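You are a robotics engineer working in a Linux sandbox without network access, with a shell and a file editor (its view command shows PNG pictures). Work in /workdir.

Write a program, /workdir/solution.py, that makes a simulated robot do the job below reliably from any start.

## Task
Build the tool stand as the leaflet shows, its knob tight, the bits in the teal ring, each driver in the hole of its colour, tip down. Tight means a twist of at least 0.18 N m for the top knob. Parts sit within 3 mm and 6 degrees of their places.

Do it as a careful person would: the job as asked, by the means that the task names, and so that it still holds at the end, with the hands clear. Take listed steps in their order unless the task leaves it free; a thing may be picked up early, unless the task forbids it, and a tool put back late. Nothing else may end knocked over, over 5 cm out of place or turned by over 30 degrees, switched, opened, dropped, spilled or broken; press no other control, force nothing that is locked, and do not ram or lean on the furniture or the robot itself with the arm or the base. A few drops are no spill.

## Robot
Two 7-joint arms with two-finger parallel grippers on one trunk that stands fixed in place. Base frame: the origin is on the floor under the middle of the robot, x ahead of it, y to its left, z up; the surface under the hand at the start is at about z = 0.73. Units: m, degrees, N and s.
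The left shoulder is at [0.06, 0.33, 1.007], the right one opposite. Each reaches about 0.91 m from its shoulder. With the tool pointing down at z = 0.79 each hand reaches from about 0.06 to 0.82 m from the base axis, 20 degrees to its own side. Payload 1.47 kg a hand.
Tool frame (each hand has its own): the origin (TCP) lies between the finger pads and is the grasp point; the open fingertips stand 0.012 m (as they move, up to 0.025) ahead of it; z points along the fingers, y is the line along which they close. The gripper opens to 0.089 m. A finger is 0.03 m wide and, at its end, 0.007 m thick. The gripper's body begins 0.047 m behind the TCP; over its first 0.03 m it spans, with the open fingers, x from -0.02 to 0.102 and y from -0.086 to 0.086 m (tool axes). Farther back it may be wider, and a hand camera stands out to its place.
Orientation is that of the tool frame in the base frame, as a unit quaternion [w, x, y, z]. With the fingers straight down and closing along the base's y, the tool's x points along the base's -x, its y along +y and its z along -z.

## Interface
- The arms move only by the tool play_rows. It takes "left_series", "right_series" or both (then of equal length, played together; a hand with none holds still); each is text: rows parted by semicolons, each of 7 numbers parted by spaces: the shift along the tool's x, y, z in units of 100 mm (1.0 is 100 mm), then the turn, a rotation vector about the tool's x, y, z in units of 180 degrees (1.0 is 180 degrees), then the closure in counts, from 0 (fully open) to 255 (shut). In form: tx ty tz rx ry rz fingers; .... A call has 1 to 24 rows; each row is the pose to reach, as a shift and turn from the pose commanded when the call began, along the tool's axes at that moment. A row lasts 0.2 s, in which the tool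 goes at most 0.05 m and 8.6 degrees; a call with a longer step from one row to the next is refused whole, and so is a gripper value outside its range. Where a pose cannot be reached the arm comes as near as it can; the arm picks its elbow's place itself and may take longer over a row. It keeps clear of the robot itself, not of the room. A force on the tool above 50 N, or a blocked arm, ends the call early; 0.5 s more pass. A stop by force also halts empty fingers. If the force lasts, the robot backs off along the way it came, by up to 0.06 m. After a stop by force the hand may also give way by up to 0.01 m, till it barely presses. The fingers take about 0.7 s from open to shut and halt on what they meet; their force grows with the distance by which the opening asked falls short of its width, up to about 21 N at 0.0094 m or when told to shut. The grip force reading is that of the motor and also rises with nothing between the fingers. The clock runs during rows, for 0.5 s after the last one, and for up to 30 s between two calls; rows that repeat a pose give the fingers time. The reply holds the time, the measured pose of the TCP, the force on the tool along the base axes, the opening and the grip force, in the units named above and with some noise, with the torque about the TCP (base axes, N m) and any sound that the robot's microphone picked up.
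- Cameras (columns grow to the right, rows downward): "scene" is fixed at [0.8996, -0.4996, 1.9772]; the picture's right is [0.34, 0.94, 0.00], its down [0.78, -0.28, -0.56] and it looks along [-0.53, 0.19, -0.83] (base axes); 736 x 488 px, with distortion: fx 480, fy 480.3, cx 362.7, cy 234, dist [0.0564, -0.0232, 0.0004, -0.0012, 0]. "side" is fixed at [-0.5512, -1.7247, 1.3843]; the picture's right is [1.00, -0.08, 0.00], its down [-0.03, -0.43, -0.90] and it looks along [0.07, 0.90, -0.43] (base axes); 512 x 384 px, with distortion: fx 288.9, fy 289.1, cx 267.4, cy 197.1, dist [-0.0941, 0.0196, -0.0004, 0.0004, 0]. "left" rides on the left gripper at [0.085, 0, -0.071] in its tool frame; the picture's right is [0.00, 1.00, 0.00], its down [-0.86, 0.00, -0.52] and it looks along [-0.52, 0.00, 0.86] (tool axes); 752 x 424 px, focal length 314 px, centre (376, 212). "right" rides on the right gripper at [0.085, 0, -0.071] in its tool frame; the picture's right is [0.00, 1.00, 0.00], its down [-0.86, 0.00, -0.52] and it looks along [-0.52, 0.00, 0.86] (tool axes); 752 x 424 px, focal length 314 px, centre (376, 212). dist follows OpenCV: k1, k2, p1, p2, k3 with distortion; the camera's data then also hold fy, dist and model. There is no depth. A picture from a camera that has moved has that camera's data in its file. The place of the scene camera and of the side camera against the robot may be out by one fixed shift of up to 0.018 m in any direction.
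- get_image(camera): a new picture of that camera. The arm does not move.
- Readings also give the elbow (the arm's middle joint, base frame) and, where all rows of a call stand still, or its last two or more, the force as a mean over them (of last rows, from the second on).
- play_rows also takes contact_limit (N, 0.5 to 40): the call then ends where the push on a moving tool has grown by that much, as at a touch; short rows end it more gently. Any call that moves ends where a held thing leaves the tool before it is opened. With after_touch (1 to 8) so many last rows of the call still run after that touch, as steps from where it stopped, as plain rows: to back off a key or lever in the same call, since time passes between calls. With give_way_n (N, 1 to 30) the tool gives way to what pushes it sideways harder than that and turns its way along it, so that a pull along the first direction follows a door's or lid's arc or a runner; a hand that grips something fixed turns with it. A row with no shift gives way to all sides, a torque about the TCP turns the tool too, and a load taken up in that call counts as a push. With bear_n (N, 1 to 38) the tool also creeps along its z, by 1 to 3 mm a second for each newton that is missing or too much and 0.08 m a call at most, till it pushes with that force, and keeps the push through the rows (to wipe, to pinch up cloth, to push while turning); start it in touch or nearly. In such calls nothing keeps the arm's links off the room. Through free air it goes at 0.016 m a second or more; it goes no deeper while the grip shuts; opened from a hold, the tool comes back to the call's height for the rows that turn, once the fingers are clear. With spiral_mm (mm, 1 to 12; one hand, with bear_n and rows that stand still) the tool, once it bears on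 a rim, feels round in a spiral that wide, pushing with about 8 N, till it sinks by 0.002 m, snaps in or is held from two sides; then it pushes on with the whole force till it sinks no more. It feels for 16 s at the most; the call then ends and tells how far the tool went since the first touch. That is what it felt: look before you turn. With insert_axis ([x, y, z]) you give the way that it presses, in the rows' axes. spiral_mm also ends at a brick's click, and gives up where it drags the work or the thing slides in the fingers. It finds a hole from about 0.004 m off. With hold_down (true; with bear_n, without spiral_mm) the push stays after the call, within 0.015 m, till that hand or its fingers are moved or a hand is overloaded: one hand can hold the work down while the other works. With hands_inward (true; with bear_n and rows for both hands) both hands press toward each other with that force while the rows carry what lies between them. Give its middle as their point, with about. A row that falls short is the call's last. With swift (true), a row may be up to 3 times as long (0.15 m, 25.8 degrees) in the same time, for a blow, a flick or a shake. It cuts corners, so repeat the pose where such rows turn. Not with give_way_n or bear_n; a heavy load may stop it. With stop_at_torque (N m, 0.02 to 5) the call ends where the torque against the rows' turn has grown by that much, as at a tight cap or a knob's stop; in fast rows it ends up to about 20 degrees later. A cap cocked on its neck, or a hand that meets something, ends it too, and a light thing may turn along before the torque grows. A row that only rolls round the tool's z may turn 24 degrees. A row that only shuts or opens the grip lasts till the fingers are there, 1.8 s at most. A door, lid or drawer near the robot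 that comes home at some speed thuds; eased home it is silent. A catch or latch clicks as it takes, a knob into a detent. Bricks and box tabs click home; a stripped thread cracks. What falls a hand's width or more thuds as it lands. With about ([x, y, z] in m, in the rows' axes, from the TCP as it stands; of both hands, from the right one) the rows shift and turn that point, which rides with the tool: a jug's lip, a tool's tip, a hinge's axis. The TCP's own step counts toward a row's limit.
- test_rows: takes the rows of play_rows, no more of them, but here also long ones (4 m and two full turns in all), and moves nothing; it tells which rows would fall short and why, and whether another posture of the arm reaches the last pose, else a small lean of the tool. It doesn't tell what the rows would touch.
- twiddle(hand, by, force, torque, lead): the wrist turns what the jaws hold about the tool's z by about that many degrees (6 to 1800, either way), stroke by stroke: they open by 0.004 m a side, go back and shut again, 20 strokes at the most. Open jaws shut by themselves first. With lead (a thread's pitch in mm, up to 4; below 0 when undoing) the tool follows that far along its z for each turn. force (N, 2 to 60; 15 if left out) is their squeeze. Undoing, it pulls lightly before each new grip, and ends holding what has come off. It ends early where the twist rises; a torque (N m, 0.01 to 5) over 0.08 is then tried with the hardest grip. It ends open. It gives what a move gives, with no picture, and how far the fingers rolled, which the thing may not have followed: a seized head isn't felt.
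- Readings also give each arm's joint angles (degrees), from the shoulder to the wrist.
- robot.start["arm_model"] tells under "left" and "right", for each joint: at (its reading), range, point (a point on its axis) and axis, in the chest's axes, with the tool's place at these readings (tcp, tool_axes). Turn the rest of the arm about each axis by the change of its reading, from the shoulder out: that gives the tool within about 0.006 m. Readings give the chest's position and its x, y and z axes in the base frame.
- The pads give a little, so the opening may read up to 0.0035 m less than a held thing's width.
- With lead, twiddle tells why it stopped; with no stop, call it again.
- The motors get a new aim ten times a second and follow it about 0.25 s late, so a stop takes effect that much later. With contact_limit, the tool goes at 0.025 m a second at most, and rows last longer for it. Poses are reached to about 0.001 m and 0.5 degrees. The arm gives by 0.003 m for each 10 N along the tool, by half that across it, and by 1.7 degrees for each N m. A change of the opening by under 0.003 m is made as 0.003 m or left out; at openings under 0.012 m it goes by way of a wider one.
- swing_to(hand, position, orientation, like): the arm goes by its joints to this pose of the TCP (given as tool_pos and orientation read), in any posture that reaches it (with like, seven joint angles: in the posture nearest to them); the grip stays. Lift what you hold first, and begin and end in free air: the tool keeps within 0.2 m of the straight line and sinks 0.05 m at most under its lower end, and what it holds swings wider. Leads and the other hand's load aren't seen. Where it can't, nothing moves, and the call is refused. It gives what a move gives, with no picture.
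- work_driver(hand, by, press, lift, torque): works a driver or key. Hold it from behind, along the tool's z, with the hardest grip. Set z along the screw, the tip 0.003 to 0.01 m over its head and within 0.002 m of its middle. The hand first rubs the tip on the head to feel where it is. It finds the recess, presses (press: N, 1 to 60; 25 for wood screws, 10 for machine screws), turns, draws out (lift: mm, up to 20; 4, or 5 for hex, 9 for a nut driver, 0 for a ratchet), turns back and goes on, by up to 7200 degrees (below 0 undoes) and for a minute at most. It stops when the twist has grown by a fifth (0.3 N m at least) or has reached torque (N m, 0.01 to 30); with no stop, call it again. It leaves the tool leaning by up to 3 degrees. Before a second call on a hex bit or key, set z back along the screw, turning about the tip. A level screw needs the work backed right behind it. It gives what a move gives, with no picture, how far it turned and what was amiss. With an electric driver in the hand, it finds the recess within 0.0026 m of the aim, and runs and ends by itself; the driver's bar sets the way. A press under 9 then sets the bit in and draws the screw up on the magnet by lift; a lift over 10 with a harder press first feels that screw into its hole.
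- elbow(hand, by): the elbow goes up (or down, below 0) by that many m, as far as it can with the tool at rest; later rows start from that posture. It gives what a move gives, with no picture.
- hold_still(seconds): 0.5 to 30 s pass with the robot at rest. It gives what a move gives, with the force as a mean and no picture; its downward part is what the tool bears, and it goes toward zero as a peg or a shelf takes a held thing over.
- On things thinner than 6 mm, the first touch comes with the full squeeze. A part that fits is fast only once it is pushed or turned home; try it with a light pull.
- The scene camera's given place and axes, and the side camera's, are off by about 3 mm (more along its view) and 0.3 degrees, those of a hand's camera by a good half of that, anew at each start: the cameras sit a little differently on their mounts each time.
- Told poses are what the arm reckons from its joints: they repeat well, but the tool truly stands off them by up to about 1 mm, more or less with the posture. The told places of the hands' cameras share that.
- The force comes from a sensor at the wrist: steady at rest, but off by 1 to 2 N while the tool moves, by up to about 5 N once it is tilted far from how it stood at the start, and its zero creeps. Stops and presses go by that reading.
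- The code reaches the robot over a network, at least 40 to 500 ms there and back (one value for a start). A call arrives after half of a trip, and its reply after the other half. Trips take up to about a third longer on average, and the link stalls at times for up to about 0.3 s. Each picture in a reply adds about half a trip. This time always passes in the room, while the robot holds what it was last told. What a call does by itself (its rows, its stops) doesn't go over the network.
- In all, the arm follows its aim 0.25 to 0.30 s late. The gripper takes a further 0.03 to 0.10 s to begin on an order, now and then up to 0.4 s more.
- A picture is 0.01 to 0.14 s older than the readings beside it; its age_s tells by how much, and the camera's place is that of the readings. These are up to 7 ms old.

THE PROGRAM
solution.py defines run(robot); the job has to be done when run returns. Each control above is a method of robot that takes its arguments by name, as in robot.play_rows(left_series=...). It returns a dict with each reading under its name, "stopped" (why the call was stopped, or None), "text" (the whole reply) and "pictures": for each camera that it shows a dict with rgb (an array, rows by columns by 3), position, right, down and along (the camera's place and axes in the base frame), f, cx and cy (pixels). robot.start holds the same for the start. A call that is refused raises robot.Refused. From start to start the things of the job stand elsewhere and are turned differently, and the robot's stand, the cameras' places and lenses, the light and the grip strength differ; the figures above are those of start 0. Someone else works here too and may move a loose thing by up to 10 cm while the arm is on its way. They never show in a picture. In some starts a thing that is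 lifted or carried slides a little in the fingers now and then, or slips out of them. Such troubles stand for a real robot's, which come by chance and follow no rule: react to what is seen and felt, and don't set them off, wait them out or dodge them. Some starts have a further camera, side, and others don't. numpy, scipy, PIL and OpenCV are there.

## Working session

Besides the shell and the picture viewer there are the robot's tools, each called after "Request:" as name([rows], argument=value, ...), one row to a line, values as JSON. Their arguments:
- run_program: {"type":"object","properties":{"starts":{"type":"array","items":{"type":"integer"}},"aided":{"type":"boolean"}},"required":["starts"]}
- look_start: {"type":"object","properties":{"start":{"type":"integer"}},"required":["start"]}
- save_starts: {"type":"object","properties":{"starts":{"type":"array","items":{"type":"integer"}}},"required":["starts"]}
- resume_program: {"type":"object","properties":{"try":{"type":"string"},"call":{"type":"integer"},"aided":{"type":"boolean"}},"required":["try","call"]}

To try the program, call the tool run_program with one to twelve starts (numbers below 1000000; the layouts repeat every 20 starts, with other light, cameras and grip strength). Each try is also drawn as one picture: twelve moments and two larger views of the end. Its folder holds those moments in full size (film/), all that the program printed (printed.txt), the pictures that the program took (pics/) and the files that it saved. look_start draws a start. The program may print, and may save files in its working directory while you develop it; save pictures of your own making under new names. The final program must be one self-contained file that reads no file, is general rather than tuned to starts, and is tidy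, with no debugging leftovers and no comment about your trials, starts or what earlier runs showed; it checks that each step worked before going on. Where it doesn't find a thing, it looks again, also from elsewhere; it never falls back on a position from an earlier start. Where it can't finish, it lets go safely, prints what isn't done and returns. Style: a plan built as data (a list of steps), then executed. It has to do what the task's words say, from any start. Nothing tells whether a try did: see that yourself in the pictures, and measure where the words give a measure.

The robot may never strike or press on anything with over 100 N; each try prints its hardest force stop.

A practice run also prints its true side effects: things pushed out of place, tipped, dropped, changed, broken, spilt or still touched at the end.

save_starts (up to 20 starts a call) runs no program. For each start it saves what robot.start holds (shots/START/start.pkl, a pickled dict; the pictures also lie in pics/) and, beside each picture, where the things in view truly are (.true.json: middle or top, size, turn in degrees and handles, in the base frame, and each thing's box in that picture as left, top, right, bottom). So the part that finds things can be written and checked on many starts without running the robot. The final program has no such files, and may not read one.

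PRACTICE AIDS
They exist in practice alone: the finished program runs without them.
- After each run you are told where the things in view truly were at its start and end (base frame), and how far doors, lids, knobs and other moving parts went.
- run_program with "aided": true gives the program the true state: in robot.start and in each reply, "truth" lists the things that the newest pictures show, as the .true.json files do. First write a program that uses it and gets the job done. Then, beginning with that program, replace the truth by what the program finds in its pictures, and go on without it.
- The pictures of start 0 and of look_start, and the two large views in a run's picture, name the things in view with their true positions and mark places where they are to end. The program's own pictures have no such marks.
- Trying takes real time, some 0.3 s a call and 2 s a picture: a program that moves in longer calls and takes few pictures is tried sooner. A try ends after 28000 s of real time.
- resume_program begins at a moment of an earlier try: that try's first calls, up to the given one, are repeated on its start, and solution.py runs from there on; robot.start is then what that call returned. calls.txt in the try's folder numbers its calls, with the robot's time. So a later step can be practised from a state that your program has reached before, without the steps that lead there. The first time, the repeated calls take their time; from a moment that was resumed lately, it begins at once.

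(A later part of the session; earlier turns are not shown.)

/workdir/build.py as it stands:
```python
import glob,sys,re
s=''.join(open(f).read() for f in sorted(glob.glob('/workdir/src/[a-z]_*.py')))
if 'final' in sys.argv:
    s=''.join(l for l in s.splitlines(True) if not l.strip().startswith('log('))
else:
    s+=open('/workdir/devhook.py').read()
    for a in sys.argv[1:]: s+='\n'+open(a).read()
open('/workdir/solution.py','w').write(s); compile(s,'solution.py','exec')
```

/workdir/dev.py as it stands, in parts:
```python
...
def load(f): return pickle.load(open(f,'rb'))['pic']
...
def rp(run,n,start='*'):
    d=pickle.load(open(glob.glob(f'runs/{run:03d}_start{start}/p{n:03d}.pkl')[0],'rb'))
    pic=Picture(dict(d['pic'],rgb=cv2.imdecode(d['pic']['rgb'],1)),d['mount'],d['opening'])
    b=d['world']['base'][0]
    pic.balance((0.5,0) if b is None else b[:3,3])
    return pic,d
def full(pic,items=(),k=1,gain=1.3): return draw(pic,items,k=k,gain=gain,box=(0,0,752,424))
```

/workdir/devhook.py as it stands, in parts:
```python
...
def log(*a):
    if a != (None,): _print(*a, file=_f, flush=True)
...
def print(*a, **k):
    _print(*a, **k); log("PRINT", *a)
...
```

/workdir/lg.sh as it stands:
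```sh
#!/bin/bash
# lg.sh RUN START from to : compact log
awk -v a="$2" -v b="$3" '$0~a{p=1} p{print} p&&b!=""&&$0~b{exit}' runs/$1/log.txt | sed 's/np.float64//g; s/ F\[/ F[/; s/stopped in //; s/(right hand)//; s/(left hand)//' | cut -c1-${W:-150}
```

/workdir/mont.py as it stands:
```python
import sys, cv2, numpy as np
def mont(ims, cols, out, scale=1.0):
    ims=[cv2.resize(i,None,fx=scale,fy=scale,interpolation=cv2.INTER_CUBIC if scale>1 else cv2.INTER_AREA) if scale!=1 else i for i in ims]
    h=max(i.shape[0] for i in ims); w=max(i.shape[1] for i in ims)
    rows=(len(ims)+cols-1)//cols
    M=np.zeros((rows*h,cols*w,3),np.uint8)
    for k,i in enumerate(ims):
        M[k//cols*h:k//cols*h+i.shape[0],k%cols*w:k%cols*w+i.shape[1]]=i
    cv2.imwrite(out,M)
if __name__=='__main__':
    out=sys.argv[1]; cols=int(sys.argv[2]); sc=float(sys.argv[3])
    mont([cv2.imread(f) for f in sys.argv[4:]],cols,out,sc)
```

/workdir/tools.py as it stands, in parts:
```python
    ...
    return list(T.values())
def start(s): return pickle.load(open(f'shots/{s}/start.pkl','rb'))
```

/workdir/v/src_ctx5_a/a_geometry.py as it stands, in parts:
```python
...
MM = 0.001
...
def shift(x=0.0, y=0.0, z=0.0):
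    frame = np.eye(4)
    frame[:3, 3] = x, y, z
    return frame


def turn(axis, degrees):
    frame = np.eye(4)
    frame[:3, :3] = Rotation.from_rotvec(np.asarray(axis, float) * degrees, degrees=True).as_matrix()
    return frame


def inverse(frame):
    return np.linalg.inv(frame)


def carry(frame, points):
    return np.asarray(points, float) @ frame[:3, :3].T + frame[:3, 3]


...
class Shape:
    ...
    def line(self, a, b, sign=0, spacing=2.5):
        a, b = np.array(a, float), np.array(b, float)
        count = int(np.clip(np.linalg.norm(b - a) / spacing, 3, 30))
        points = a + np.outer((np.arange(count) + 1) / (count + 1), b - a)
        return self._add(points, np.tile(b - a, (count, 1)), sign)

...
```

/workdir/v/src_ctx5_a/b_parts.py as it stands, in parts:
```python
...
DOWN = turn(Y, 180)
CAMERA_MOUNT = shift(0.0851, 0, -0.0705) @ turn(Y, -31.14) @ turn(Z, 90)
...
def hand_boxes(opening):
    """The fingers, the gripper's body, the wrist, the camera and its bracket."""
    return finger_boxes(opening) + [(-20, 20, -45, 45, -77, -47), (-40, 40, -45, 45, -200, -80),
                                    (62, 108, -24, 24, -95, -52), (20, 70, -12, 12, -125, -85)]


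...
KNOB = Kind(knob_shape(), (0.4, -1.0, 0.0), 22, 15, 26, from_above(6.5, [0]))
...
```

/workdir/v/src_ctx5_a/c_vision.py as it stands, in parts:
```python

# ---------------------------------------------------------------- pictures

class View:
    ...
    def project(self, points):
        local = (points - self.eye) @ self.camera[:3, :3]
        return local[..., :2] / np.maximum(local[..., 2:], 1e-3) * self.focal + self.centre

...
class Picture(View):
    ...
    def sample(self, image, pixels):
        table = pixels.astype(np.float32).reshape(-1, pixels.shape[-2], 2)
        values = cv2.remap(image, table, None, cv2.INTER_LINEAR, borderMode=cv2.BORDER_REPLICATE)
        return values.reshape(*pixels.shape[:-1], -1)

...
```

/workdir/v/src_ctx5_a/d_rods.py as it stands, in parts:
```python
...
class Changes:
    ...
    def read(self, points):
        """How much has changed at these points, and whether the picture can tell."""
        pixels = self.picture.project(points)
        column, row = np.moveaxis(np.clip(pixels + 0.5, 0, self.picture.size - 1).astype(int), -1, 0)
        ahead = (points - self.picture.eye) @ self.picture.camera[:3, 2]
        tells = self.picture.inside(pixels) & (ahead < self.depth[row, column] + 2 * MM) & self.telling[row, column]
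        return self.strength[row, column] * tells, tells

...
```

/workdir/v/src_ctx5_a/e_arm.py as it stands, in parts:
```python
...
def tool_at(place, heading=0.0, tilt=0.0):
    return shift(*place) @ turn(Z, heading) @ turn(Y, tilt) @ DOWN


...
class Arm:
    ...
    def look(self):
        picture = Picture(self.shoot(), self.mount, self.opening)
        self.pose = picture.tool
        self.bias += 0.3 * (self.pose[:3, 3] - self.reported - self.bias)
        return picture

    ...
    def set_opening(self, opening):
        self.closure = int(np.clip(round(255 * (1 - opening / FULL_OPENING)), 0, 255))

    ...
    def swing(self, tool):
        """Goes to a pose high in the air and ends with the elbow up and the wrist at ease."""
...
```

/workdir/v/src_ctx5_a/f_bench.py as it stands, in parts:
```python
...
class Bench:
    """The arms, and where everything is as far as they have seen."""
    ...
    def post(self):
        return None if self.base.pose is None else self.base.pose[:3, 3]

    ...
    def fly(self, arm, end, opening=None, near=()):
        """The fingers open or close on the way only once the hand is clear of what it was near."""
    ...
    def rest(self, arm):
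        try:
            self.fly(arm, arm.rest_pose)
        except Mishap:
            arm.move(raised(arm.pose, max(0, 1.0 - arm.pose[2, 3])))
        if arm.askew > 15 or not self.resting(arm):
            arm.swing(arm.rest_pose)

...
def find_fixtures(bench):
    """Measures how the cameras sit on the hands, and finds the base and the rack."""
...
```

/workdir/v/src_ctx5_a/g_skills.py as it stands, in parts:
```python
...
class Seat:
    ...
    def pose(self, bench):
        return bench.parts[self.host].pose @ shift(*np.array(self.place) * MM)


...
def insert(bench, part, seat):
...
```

```bash
cd /workdir; for s in 10 11 13 14; do echo "--- $s"; grep -E "^spot knob" runs/018_start$s/log.txt | head -3 | tr '\n' ';'; echo; W=175 ./lg.sh 018_start$s "== screw" "== note" | grep -v "state s" | sed 's/ J\[.*\]//' | head -38; done
```

```text
--- 10
spot knob 0.62 None;spot knob 0.75 (array([ 237.05, -118.97,  729.87]), 0);spot knob 0.62 None;
== screw the knob tight
option 3.4 True left 350 Grip(height=(6.5), tilt=0, offset=0, depth=0, cost=0.0)
   #118 t271 play13 l [0.2369, -0.1189, 0.8061] o0.0435 F[-0.2, -0.3, 0.3] 
   #119 pic left 
  fit ['knob'] [-0.7  0.7 -0.   0.  -0.  -0. ] 0.59 99
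   #120 t274 play12 l [0.2367, -0.1192, 0.7617] o0.0435 F[-0.1, 0.1, 0.8] 
   #121 t276 play2 l [0.2369, -0.1187, 0.7614] o0.0264 F[0.0, -0.1, 0.4] 
gripped 0.0264 [ 0.  -0.1  0.4]
   #122 t277 play3 l [0.2373, -0.119, 0.7817] o0.0264 F[-0.1, 0.1, -0.6] 
   #123 pic left 
  fit [''] [-1.4  0.   1.  -0.   0.9 -0. ] 0.73 59
   #125 t279 play13 l [0.3145, -0.029, 0.8318] o0.0 F[0.0, -0.1, 0.1] row 6 : the held thing left the tool
PRINT screw the knob tight: the left arm stopped on its way: row 6 : the held thing left the tool; the commanded pose is now the measured one
   #126 t281 play5 l [0.3146, -0.0291, 0.8717] o0.0 F[0.2, -0.1, 0.0] 
   #127 t283 play6 l [0.2827, -0.0097, 0.9401] o0.0888 F[0.3, 0.3, 0.3] 
   #128 pic left 
spot knob 0.62 None
   #129 t286 play9 l [0.2795, -0.043, 0.94] o0.0888 F[-0.1, -0.1, 0.2] 
   #130 pic left 
spot knob 0.62 None
   #131 t290 play12 l [0.3371, 0.2413, 1.0005] o0.0888 F[0.0, 0.0, 0.3] 
   #132 pic left 
spot knob 0.62 None
   #133 t295 play12 l [0.3009, 0.4199, 1.0398] o0.0888 F[-0.2, 0.0, 0.1] 
   #134 t298 play14 r [0.3377, -0.0781, 1.0] o0.0888 F[-0.1, 0.1, 0.7] 
   #135 pic right 
spot knob 0.62 None
   #136 t302 play8 r [0.4364, -0.2197, 0.9787] o0.0888 F[-0.3, 0.6, 0.3] 
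   #137 pic right 
spot knob 0.62 None
   #138 t306 play11 r [0.299, -0.4197, 1.0404] o0.0888 F[-0.2, 0.9, 0.2] 
   #139 t309 play12 l [0.4074, 0.1706, 0.9798] o0.0888 F[-0.3, 0.3, 0.2] 
   #140 pic left 
spot knob 0.62 None
   #141 t313 play10 l [0.4176, 0.391, 0.9692] o0.0888 F[0.0, -0.1, 0.3] 
   #142 pic left 
spot knob 0.62 None
   #143 t316 play8 l [0.267, 0.3108, 0.9707] o0.0888 F[0.2, 0.1, 0.4] 
--- 11
spot knob 0.62 None;spot knob 0.62 None;spot knob 0.62 None;
== screw the knob tight
   #121 t263 play9 l [0.3408, 0.2402, 1.0011] o0.0889 F[0.4, 0.0, -0.2] 
   #122 pic left 
spot knob 0.62 None
   #123 t268 play12 l [0.3018, 0.4196, 1.0399] o0.0889 F[0.1, 0.0, -0.2] 
   #124 t271 play14 r [0.3406, -0.0791, 1.0005] o0.0889 F[-0.1, -0.2, 0.0] 
   #125 pic right 
spot knob 0.62 None
   #126 t275 play8 r [0.4399, -0.2201, 0.9789] o0.0889 F[0.1, -0.4, -0.7] 
   #127 pic right 
spot knob 0.62 None
   #128 t279 play11 r [0.2982, -0.4197, 1.04] o0.0889 F[0.2, 0.1, -0.1] 
   #129 t282 play12 l [0.4108, 0.1697, 0.9794] o0.0889 F[0.1, 0.4, -0.2] 
   #130 pic left 
spot knob 0.62 None
   #131 t286 play10 l [0.4214, 0.3908, 0.9701] o0.0889 F[0.2, 0.2, -0.3] 
   #132 pic left 
spot knob 0.62 None
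   #133 t289 play8 l [0.2711, 0.3102, 0.9695] o0.0889 F[0.2, 0.4, -0.3] 
   #134 pic left 
spot knob 0.62 None
   #135 t293 play9 l [0.3005, 0.4197, 1.0411] o0.0889 F[0.0, 0.3, -0.3] 
   #136 t297 play18 r [0.271, 0.0314, 0.9692] o0.0889 F[0.2, -0.2, 0.1] 
   #137 pic right 
spot knob 0.62 None
   #138 t301 play9 r [0.3904, 0.011, 0.99] o0.0889 F[0.0, -0.4, -0.3] 
   #139 pic right 
spot knob 0.62 None
PRINT screw the knob tight: the knob is nowhere to be seen
   #140 t304 play5 r [0.39, 0.011, 1.0305] o0.0889 F[0.0, -0.2, -0.5] 
   #141 t308 play17 r [0.3018, -0.4204, 1.04] o0.0889 F[0.2, -0.3, -0.2] 
   #142 t309 swin1 r [0.2998, -0.4195, 1.0401] o0.0889 F[0.1, -0.3, -0.4] 
   #143 t312 play12 l [0.3406, 0.2394, 0.9995] o0.0889 F[0.2, 0.3, -0.3] 
   #144 pic left 
spot knob 0.62 None
   #145 t316 play12 l [0.3008, 0.4209, 1.04] o0.0889 F[0.4, 0.3, -0.2] 
   #146 t320 play14 r [0.3397, -0.0795, 1.0001] o0.0889 F[0.4, -0.2, -0.3] 
   #147 pic right 
--- 13
spot knob 0.67 (array([ 543.49, -293.08,  730.05]), 0);spot knob 0.65 (array([ 541.92, -291.4 ,  729.88]), 0);spot knob 0.64 (array([ 541.93, -291.38,  729.94]), 0);
== screw the knob tight
option 6.5 True right 60 Grip(height=(6.5), tilt=0, offset=0, depth=0, cost=0.0)
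   #119 t324 play24 r [0.5424, -0.1686, 0.8919] o0.0435 F[0.1, 0.0, -0.3] 
   #120 t328 play18 r [0.5437, -0.2933, 0.8044] o0.0435 F[-0.1, -0.2, -0.2] 
   #121 pic right 
  fit ['knob'] [-1.7  2.9 -0.1 -0.  -0.   0. ] 0.8 98
   #122 t332 play12 r [0.5437, -0.2904, 0.7739] o0.0435 F[0.0, -0.2, 0.8] row 11 : CONTACT
PRINT screw the knob tight: the fingers met something on their way to the knob
   #123 t335 play5 r [0.5429, -0.2905, 0.8135] o0.0435 F[0.2, -0.1, -0.5] 
   #124 t341 play24 r [0.3627, -0.3873, 0.9853] o0.0435 F[0.1, -0.3, -0.6] 
   #125 t344 play9 r [0.3012, -0.4199, 1.0401] o0.0435 F[0.2, -0.1, -0.5] 
   #126 t346 swin1 r [0.3, -0.4197, 1.04] o0.0435 F[0.0, -0.3, -0.4] 
   #127 t350 play12 r [0.5075, -0.277, 0.9399] o0.089 F[0.1, 0.1, -0.5] 
   #128 pic right 
spot knob 0.65 (array([ 541.92, -291.4 ,  729.88]), 0)
option 6.5 True right 60 Grip(height=(6.5), tilt=0, offset=0, depth=0, cost=0.0)
   #131 t359 play24 r [0.5307, -0.2868, 0.8804] o0.0435 F[0.2, -0.1, -0.3] 
   #132 t363 play14 r [0.5413, -0.2914, 0.8049] o0.0435 F[-0.1, -0.1, -0.3] 
   #133 pic right 
  fit ['knob'] [-0.1  1.1 -0.2 -0.  -0.   0. ] 0.78 99
   #134 t367 play12 r [0.5439, -0.2893, 0.774] o0.0435 F[0.1, -0.5, 0.8] row 11 : CONTACT
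PRINT screw the knob tight: the fingers met something on their way to the knob
   #135 t369 play5 r [0.543, -0.2897, 0.8137] o0.0435 F[-0.1, -0.1, -0.4] 
   #136 t375 play24 r [0.5202, -0.2818, 0.8964] o0.0883 F[0.0, -0.1, -0.6] 
   #137 t379 play14 r [0.5067, -0.2775, 0.9407] o0.0883 F[0.0, -0.2, -0.3] 
   #138 pic right 
spot knob 0.64 (array([ 541.93, -291.38,  729.94]), 0)
option 6.5 True right 60 Grip(height=(6.5), tilt=0, offset=0, depth=0, cost=0.0)
   #141 t389 play24 r [0.5303, -0.2871, 0.8801] o0.0445 F[0.1, -0.3, -0.5] 
   #142 t393 play14 r [0.5427, -0.2908, 0.8052] o0.0445 F[0.1, -0.2, -0.3] 
   #143 pic right 
  fit ['knob'] [-0.3  1.3 -0.1 -0.  -0.   0. ] 0.82 99
   #144 t397 play12 r [0.543, -0.2901, 0.7739] o0.0445 F[0.2, 0.1, 0.5] row 12 : CONTACT
PRINT screw the knob tight: the fingers met something on their way to the knob
   #145 t399 play5 r [0.5418, -0.2903, 0.8142] o0.0445 F[-0.3, 0.1, -0.7] 
== note how the bench looks before the bits
--- 14
spot knob 0.62 None;spot knob 0.62 None;spot knob 0.76 (array([544.59, -33.13, 729.95]), 0);
== screw the knob tight
PRINT screw the knob tight: there is no room to grip the knob
   #106 t238 play5 l [0.4393, 0.0108, 0.9502] o0.0408 F[0.2, -0.3, -0.5] 
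   #107 t243 play19 l [0.508, -0.0255, 0.9408] o0.0888 F[0.3, -0.2, -0.2] 
   #108 pic left 
spot knob 0.8 (array([544.59, -34.12, 730.01]), 0)
PRINT screw the knob tight: there is no room to grip the knob
   #109 t246 play5 l [0.5078, -0.0248, 0.9807] o0.0888 F[0.2, -0.2, -0.3] 
   #110 t247 play3 l [0.5077, -0.026, 0.9397] o0.0888 F[0.5, -0.4, -0.4] 
   #111 pic left 
spot knob 0.86 (array([544.53, -34.41, 729.96]), 0)
PRINT screw the knob tight: there is no room to grip the knob
   #112 t250 play5 l [0.5077, -0.0264, 0.9803] o0.0888 F[0.4, -0.3, -0.5] 
== note how the bench looks before the bits
```

```bash
cd /workdir; cat > v/k1.py <<'E'
import sys; sys.path.insert(0,'/workdir')
exec(open('dev.py').read())
ims=[]
for s,n in ((10,128),(11,137),(13,128),(14,108)):
    p,d=rp(18,n,s); ims.append(full(p)); print(s,[(t['name'],t['centre'],t['tilt']) for t in d['truth'] if 'knob' in t['name']], d['world']['base'][0][:3,3])
mont(ims,2,'v/a.png')
E
python3 v/k1.py
```

```text
10 [] [0.44 0.11 0.73]
11 [('top knob', [0.25, -0.174, 0.741], 0)] [0.44 0.11 0.73]
13 [] [0.54 0.01 0.73]
14 [] [0.44 0.01 0.73]
```

View /workdir/v/a.png

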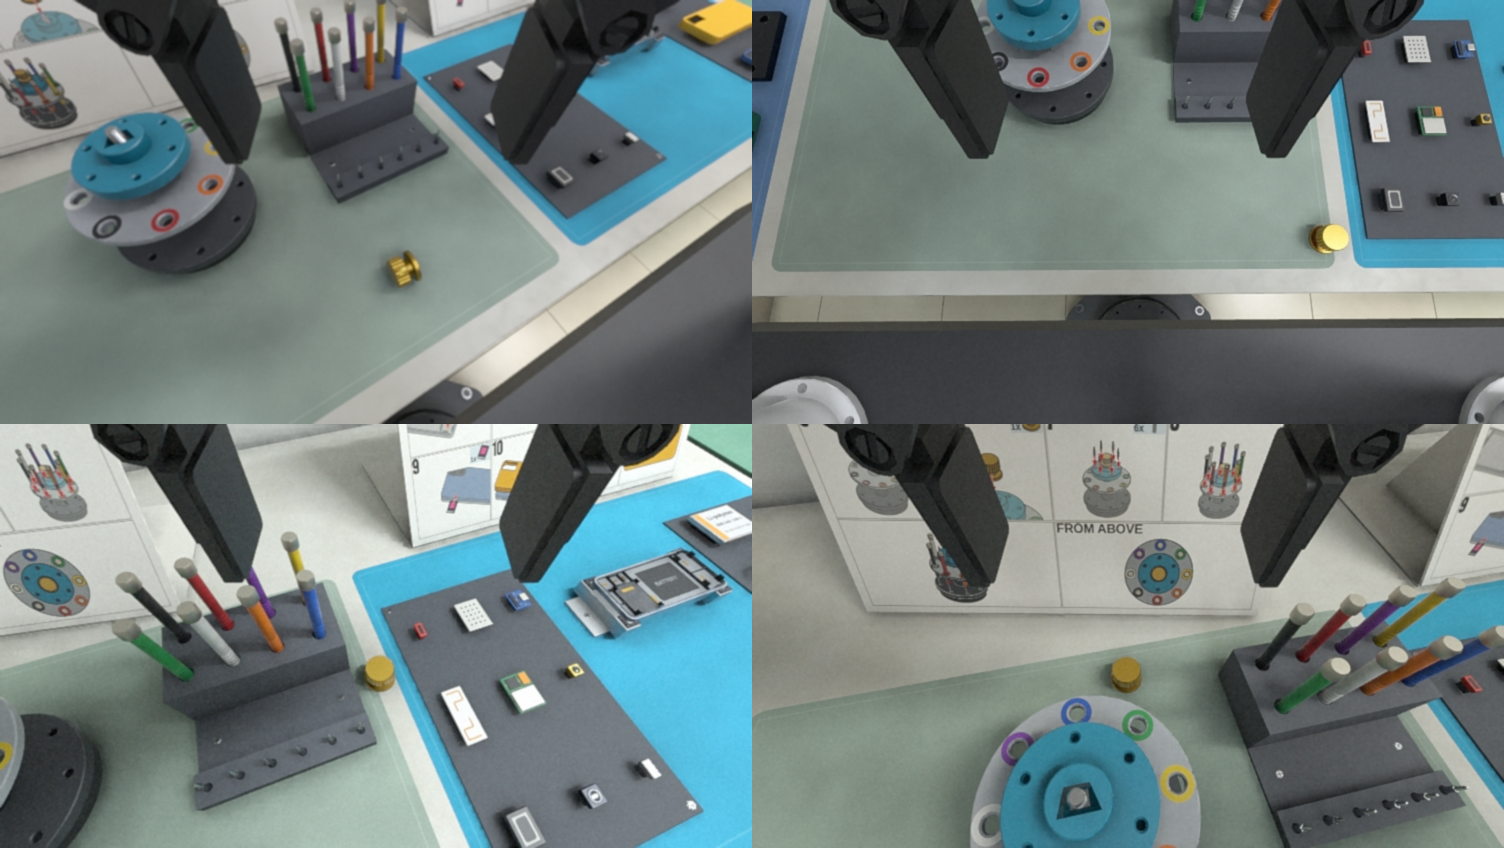

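```bash
cd /workdir; cat > v/k1.py <<'E'
import sys; sys.path.insert(0,'/workdir')
exec(open('dev.py').read())
ims=[]
for s,n in ((13,121),(13,143)):
    p,d=rp(18,n,s); ims.append(full(p,[(KNOB.shape,d['world']['knob'][0])])); print(s,[(t['name'],t['centre'],t['tilt']) for t in d['truth'] if 'knob' in t['name']], set(t['name'] for t in d['truth']))
mont(ims,2,'v/a.png')
E
python3 v/k1.py
cat > v/slide.py <<'E'
import glob,pickle,numpy as np,sys
sys.path.insert(0,'/workdir')
exec(open('dev.py').read())
N={"teal ring": "bit ring", "knob": "top knob"}
for dd in sorted(glob.glob('runs/01[5-8]_start*')):
    prev=None; out=[]
    for f in sorted(glob.glob(dd+'/p[0-9]*.pkl')):
        d=pickle.load(open(f,'rb'))
        if not d['load'] or not d['truth'] or d['opening']<0.002: prev=None; continue
        s=d['pic']; told=shift(*s['position']); told[:3,:3]=np.c_[s['right'],s['down'],s['along']]; T=told@inverse(CAMERA_MOUNT)
        w=N.get(d['load'],{"bit":"spare bit","dri":"driver"}.get(d['load'][:3],d['load']))
        ts=[t for t in d['truth'] if w in t['name']]
        if not ts: continue
        mid=carry(T@d['hold'],(0,0,0.061 if w=='driver' else 0.014)); t=min(ts,key=lambda t:np.linalg.norm(t['centre']-mid))
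        if np.linalg.norm(t['centre']-mid)>0.017: prev=None; continue
        v=carry(inverse(T),t['centre'])/MM
        if prev and prev[0]==(d['load'],d['side']) and np.abs(v-prev[1]).max()>1.7: out.append(f"{d['load']}#{f[-7:-4]} {(v-prev[1]).round(1)} tilt {prev[2]}>{t['tilt']}")
        prev=((d['load'],d['side']),v,t['tilt'])
    print(dd,*out,sep='\n   ')
E
python3 v/slide.py
```

```text
13 [] {'spacer tube', 'precision driver', 'bit ring', 'spare bit', 'colour disc', 'well disc'}
13 [] {'spacer tube', 'precision driver', 'bit ring', 'spare bit', 'colour disc', 'well disc'}
runs/015_start1
runs/016_start5
runs/017_start6
   driver 8#254 [-1.5 -0.2 -1.8] tilt 1>1
   driver 7#366 [-2.2 -0.5 -0.9] tilt 4>2
runs/018_start10
   well disc#033 [-2.5  0.2  0.4] tilt 0>0
   bit 3#272 [ 2.5 -0.   0.3] tilt 0>0
   driver 6#356 [ 1.8  1.  -0.6] tilt 1>2
   driver 4#423 [ 2.4 -0.9  0.1] tilt 1>1
   driver 7#447 [ 1.9  0.7 -1.9] tilt 3>5
   driver 2#481 [-1.6 -1.8 -0.4] tilt 1>2
runs/018_start11
   driver 8#762 [ 3.2  0.2 -1.7] tilt 1>6
runs/018_start12
   bit 4#430 [ 0.5  2.2 -0.7] tilt 47>2
   bit 3#447 [ 0.1 -1.9  0.4] tilt 0>0
   driver 6#524 [-2.1  0.4 -0.3] tilt 0>4
   driver 1#556 [ 0.6 -1.8  0.4] tilt 1>0
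   driver 8#580 [-0.6 -1.4 -2.7] tilt 1>3
runs/018_start13
   driver 8#371 [ 1.1 -0.9 -2.5] tilt 2>4
runs/018_start14
   driver 8#394 [ 0.  -1.2 -2.1] tilt 1>2
runs/018_start7
runs/018_start8
   driver 8#344 [-0.2  0.  -2.4] tilt 0>3
   driver 8#352 [ 2.2 -0.3 -1.2] tilt 3>6
runs/018_start9
```

View /workdir/v/a.png

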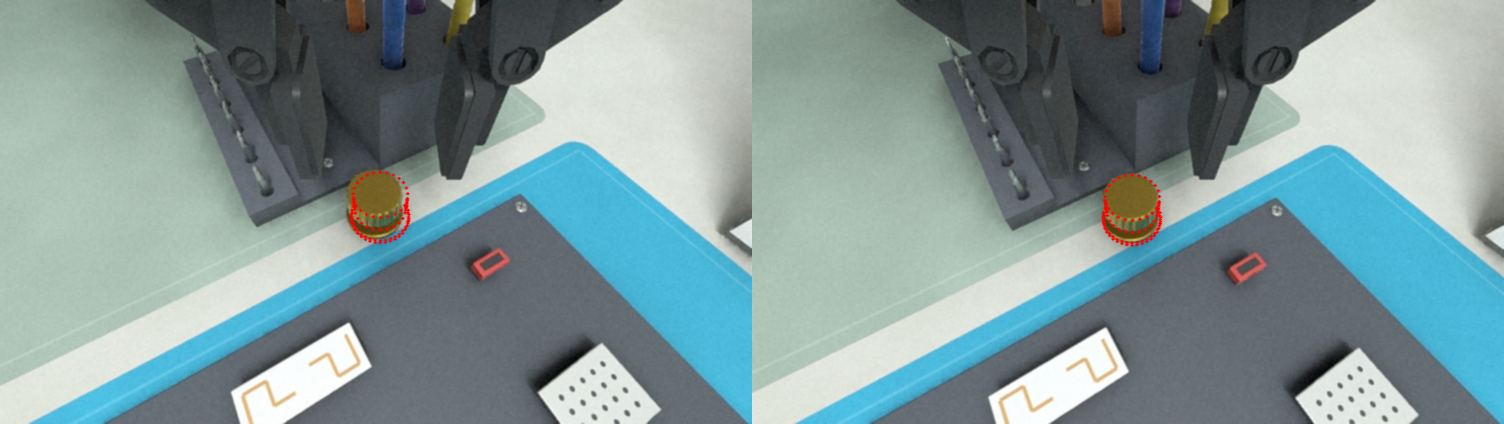

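```bash
cd /workdir; cat > v/x.py <<'E'
def _run(robot):
    b=Bench(robot); L,R=b.arms
    find_fixtures(b)
    b.rest(L)
    for a,(h) in enumerate((-90,-180,-270,-30)):
        T=tool_at((0.40,-0.08,0.93),h,0)
        R.set_opening(0.044); b.fly(R,T)
        for dz in (0.0,):
            V=shift(0.40,0.14,1.03)@turn(X,90+20)@turn(Z,90)
            V=tool_at((0.40,0.10,1.03+dz),-90,-0)
            V=shift(0.40,0.12,1.06)@turn(Z,-90)@turn(Y,-50)@DOWN
            if a==0: L.swing(V)
            L.look(); log("R", R.pose.tolist())
E
python3 build.py v/x.py
```

```text
(no output)
```

Request:
run_program(starts=[7])

```text
start 7: the program ran to its end; ended at 57 s after 24 calls; force stops 0; side effects: none; picture: runs/019_start7/film.png
truly, at the start (base frame, m): well disc middle [0.493, 0.115, 0.744], turned -174.0 degrees; spacer tube middle [0.497, 0.265, 0.745], turned 112.0 degrees; colour disc middle [0.679, 0.131, 0.741], turned 177.0 degrees; bit ring middle [0.456, -0.207, 0.741], turned -36.0 degrees; precision driver middle [0.664, -0.227, 0.795], turned -90.0 degrees; precision driver middle [0.626, -0.263, 0.795], turned -90.0 degrees; precision driver middle [0.664, -0.299, 0.795], turned -90.0 degrees; precision driver middle [0.626, -0.191, 0.795], turned -90.0 degrees; precision driver middle [0.626, -0.299, 0.795], turned -90.0 degrees; precision driver middle [0.664, -0.263, 0.795], turned -90.0 degrees; precision driver middle [0.626, -0.227, 0.795], turned -90.0 degrees; precision driver middle [0.664, -0.191, 0.795], turned -90.0 degrees; spare bit middle [0.548, -0.182, 0.748], turned -90.0 degrees; spare bit middle [0.548, -0.207, 0.748], turned -90.0 degrees; spare bit middle [0.548, -0.232, 0.748], turned -90.0 degrees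; spare bit middle [0.548, -0.257, 0.748], turned -90.0 degrees
truly, at the end (base frame, m): well disc middle [0.493, 0.115, 0.744], turned -174.0 degrees; spacer tube middle [0.497, 0.265, 0.745], turned 112.0 degrees; colour disc middle [0.679, 0.131, 0.741], turned 177.0 degrees; bit ring middle [0.456, -0.207, 0.741], turned -36.0 degrees; precision driver middle [0.664, -0.227, 0.795], turned -90.0 degrees; precision driver middle [0.626, -0.263, 0.795], turned -90.0 degrees; precision driver middle [0.664, -0.299, 0.795], turned -90.0 degrees; precision driver middle [0.626, -0.191, 0.795], turned -90.0 degrees; precision driver middle [0.626, -0.299, 0.795], turned -90.0 degrees; precision driver middle [0.664, -0.263, 0.795], turned -90.0 degrees; precision driver middle [0.626, -0.227, 0.795], turned -90.0 degrees; precision driver middle [0.664, -0.191, 0.795], turned -90.0 degrees; spare bit middle [0.548, -0.182, 0.748], turned -90.0 degrees; spare bit middle [0.548, -0.207, 0.748], turned -90.0 degrees; spare bit middle [0.548, -0.232, 0.748], turned -90.0 degrees; spare bit middle [0.548, -0.257, 0.748], turned -90.0 degrees
```

```bash
cd /workdir; cat > v/k2.py <<'E'
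import sys; sys.path.insert(0,'/workdir')
exec(open('dev.py').read())
L=open('runs/019_start7/log.txt').read().split('\n'); ims=[]
for i,l in enumerate(L):
    if l.startswith('R '):
        T=np.array(eval(l[2:])); n=int(L[i-1].split()[0][1:]); p,d=rp(19,n)
        im=(255*(np.clip(p.rgb[...,::-1],0,255)/255)**(1/2.0)).astype(np.uint8).copy()
        for b in hand_boxes(0.044):
            c=np.array(list(itertools.product(b[:2],b[2:4],b[4:])))*MM; u=p.project(carry(T,c)).astype(int)
            for a in range(8):
                for k in (1,2,4):
                    if a<a^k: cv2.line(im,tuple(u[a].tolist()),tuple(u[a^k].tolist()),(0,0,255),1)
        ims.append(im)
mont(ims,2,'v/a.png')
E
python3 v/k2.py
```

```text
(no output)
```

View /workdir/v/a.png

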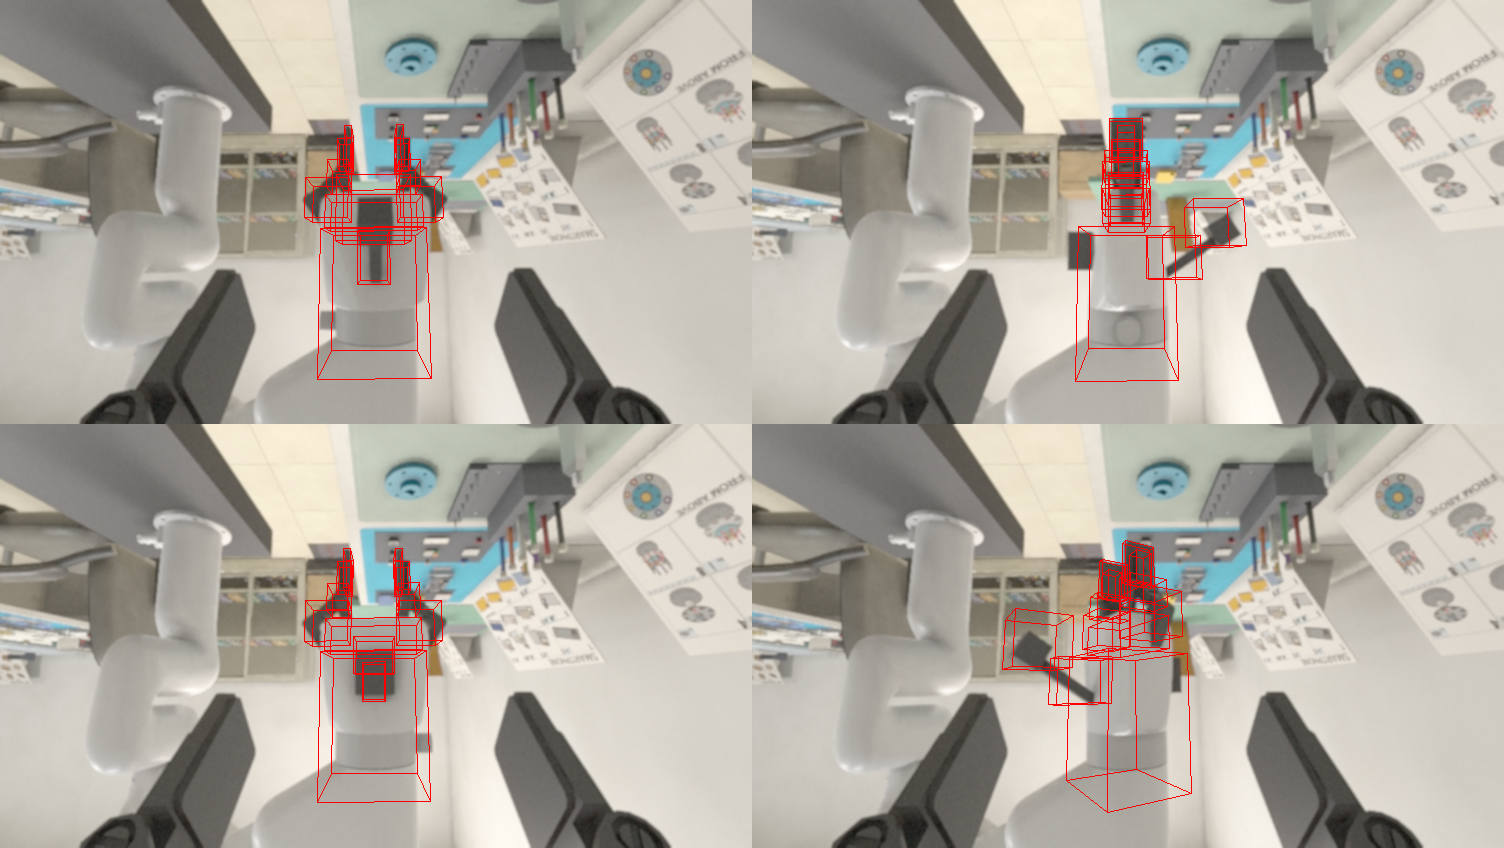

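```bash
cd /workdir; cat > v/k2.py <<'E'
import sys; sys.path.insert(0,'/workdir')
exec(open('dev.py').read())
L=open('runs/019_start7/log.txt').read().split('\n'); ims=[]; k=0
for i,l in enumerate(L):
    if l.startswith('R '):
        T=np.array(eval(l[2:])); n=int(L[i-1].split()[0][1:]); p,d=rp(19,n); k+=1
        if k==4: continue
        S=3; u,z=np.meshgrid(np.arange(-80*S,120*S)/S if k==2 else np.arange(-75*S,75*S)/S,np.arange(-200*S,35*S)/S)
        P=np.dstack([u,0*u,z]) if k==2 else np.dstack([0*u+(-52 if k==1 else 0),u,z])
        im=p.sample(p.rgb,p.project(carry(T,P*MM)))
        im=(255*(np.clip(im[...,::-1],0,255)/255)**(1/2.0)).astype(np.uint8).copy()
        for a in range(-200,200,20):
            x=int((a-u[0,0])*S); y=int((a+200)*S)
            cv2.line(im,(x,0),(x,2000),(0,0,255),1); cv2.line(im,(0,y),(2000,y),(0,0,255),1)
            cv2.putText(im,str(a),(x+2,12),0,0.4,(255,0,0)); cv2.putText(im,str(a),(2,y-2),0,0.4,(255,0,0))
        ims.append(im)
cv2.imwrite('v/a.png',np.hstack(ims))
E
python3 v/k2.py
```

```text
(no output)
```

View /workdir/v/a.png

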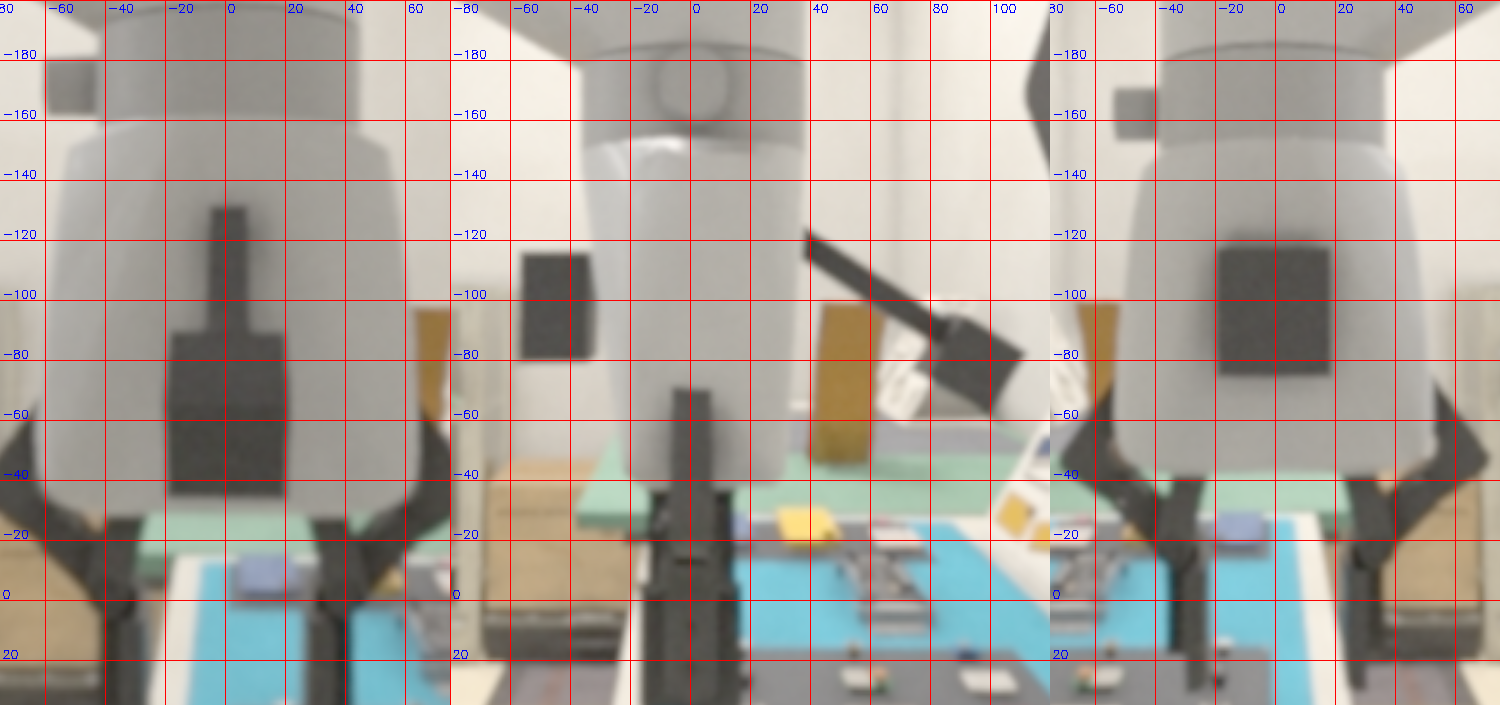

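```bash
cd /workdir; cat > v/k3.py <<'E'
import sys,json; sys.path.insert(0,'/workdir')
exec(open('dev.py').read())
ims=[]
for s in range(20):
    st=pickle.load(open(f'shots/{s}/start.pkl','rb')); c=st['pictures']['scene']
    T=json.load(open(glob.glob(f'shots/{s}/pics/*scene.true.json')[0])); T=T if isinstance(T,list) else T['things']
    D=np.array([t.get('centre',t.get('middle')) for t in T if 'driver' in t['name']]); post=np.array([D[:,0].min()-0.036,D[:,1].max()+0.151])
    x,y=np.meshgrid(np.arange(0.3,-0.28,-0.0025),np.arange(0.42,-0.42,-0.0025),indexing='ij')
    P=np.dstack([x+post[0],y+post[1],0*x+.73])-c['position']; L=P@np.c_[c['right'],c['down'],c['along']]
    u=cv2.projectPoints(L.reshape(-1,3),np.zeros(3),np.zeros(3),np.array([[c['f'],0,c['cx']],[0,c.get('fy',c['f']),c['cy']],[0,0,1]]),np.array(c.get('dist',[0]*5),float))[0].reshape(*x.shape,2)
    im=cv2.remap(np.ascontiguousarray(c['rgb'][...,::-1]),u.astype(np.float32),None,cv2.INTER_CUBIC)
    cv2.putText(im,f"{s} {post.round(2)}",(2,226),0,0.45,(0,0,255)); ims.append(im)
mont(ims,5,'v/a.png',0.92)
E
python3 v/k3.py
```

```text
(no output)
```

View /workdir/v/a.png

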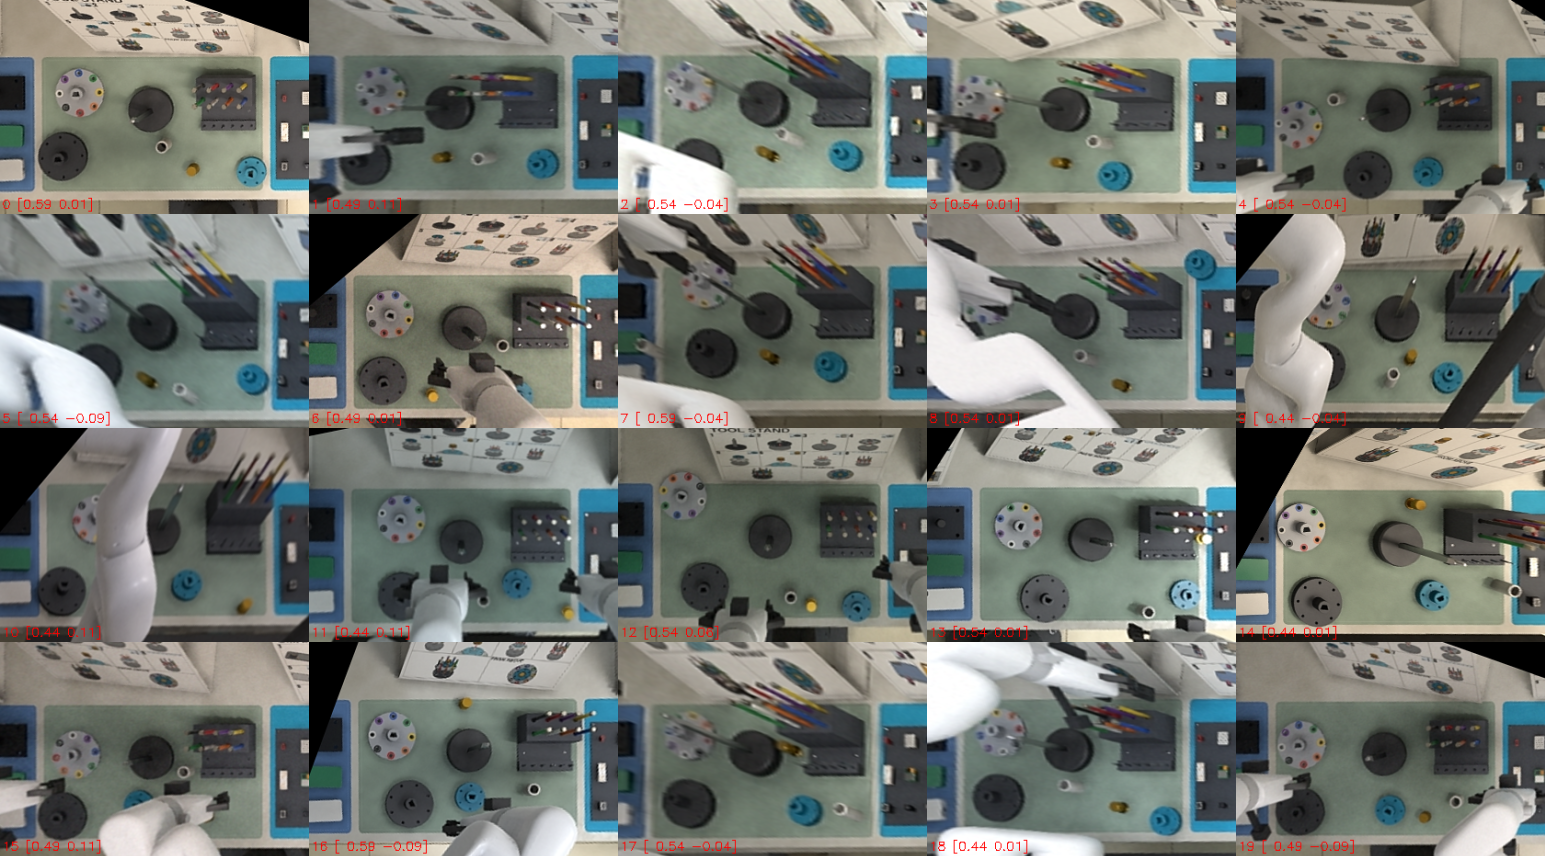

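```bash
cd /workdir; ls runs/018_start14/p0[0-3]*.pkl | xargs -n1 basename | tr '\n' ' '; cat > v/k1.py <<'E'
import sys; sys.path.insert(0,'/workdir')
exec(open('dev.py').read())
ims=[]
for f in sorted(glob.glob('runs/018_start14/p0[0-3]*.pkl'))[:2]:
    p,d=rp(18,int(f[-7:-4]),14); ims.append(full(p)); print(f,p.eye)
mont(ims,2,'v/a.png')
E
python3 v/k1.py; head -30 runs/018_start14/log.txt | cut -c1-150
```

```text
p006.pkl p008.pkl p012.pkl p016.pkl p018.pkl p023.pkl p025.pkl p027.pkl p031.pkl p034.pkl p039.pkl runs/018_start14/p006.pkl [0.31 0.2  1.12]
runs/018_start14/p008.pkl [ 0.31 -0.2   1.12]
== find the parts
   state s000
   #1 t1 play1 l [0.3814, 0.0897, 1.0585] o0.0888 F[-0.1, -0.1, -0.1] J[43, -15, -5, 118, -1, 78, -142] 
   #2 t3 swin1 l [0.3603, 0.2999, 1.0497] o0.0888 F[0.0, 0.1, 0.3] J[20, -36, -11, 134, -6, 81, -153] 
   #3 t4 play2 r [0.4326, -0.3405, 1.0407] o0.0888 F[0.2, -0.2, -0.1] J[69, -41, -52, 124, -31, 85, -152] 
   #4 t6 swin1 r [0.3597, -0.3, 1.0495] o0.0888 F[-0.1, 0.0, 0.2] J[20, -36, -10, 134, -6, 81, -153] 
   #5 t7 play3 l [0.38, 0.1986, 1.0304] o0.0888 F[-0.2, -0.2, 0.4] J[29, -16, -8, 122, 2, 86, -159] 
   #6 pic left 
   #7 t10 play3 r [0.3808, -0.2008, 1.0315] o0.0888 F[0.2, -0.3, 0.9] J[29, -17, -9, 122, 2, 86, -159] 
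   #8 pic right 
spot base 0.84 (array([439.96,  11.03, 729.84]), 0)
spot rack 0.91 (array([ 398.11, -194.15,  729.21]), 0)
   #9 t22 play10 r [0.3005, -0.4194, 1.0399] o0.0888 F[0.1, 0.0, -0.3] J[3, -47, -16, 142, -12, 84, -132] 
   #10 t23 swin1 r [0.3, -0.4198, 1.0401] o0.0888 F[0.1, 0.1, 0.0] J[-10, -45, -7, 142, -5, 83, -140] 
   #11 t24 play5 l [0.3408, 0.1415, 1.0003] o0.0888 F[0.4, 0.2, 0.0] J[32, -16, -4, 127, 8, 82, -148] 
   #12 pic left 
spot well disc 0.95 (array([283.71, 220.89, 730.41]), -5)
spot colour disc 0.83 (array([480.26, 261.9 , 729.87]), 7)
spot teal ring 0.85 (array([302.48, -84.62, 729.62]), -157)
spot spacer tube 0.62 None
spot knob 0.62 None
   #13 t56 play12 l [0.3003, 0.4198, 1.041] o0.0888 F[0.1, -0.1, 0.1] J[4, -47, -16, 141, -12, 85, -131] 
   #14 t58 swin1 l [0.3005, 0.4203, 1.0401] o0.0888 F[0.0, 0.0, -0.1] J[-10, -45, -7, 142, -6, 83, -139] 
   #15 t61 play11 r [0.3416, -0.1791, 1.0002] o0.0888 F[0.1, -0.5, 0.7] J[16, -20, 6, 130, 9, 83, -156] 
   #16 pic right 
spot spacer tube 0.83 (array([ 327.59, -263.56,  729.89]), 0)
spot knob 0.62 None
   #17 t66 play8 r [0.4394, -0.3195, 0.9804] o0.0888 F[0.4, 0.0, 0.3] J[5, -14, -4, 129, 1, 70, -154] 
   #18 pic right 
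spot knob 0.76 (array([544.59, -33.13, 729.95]), 0)
```

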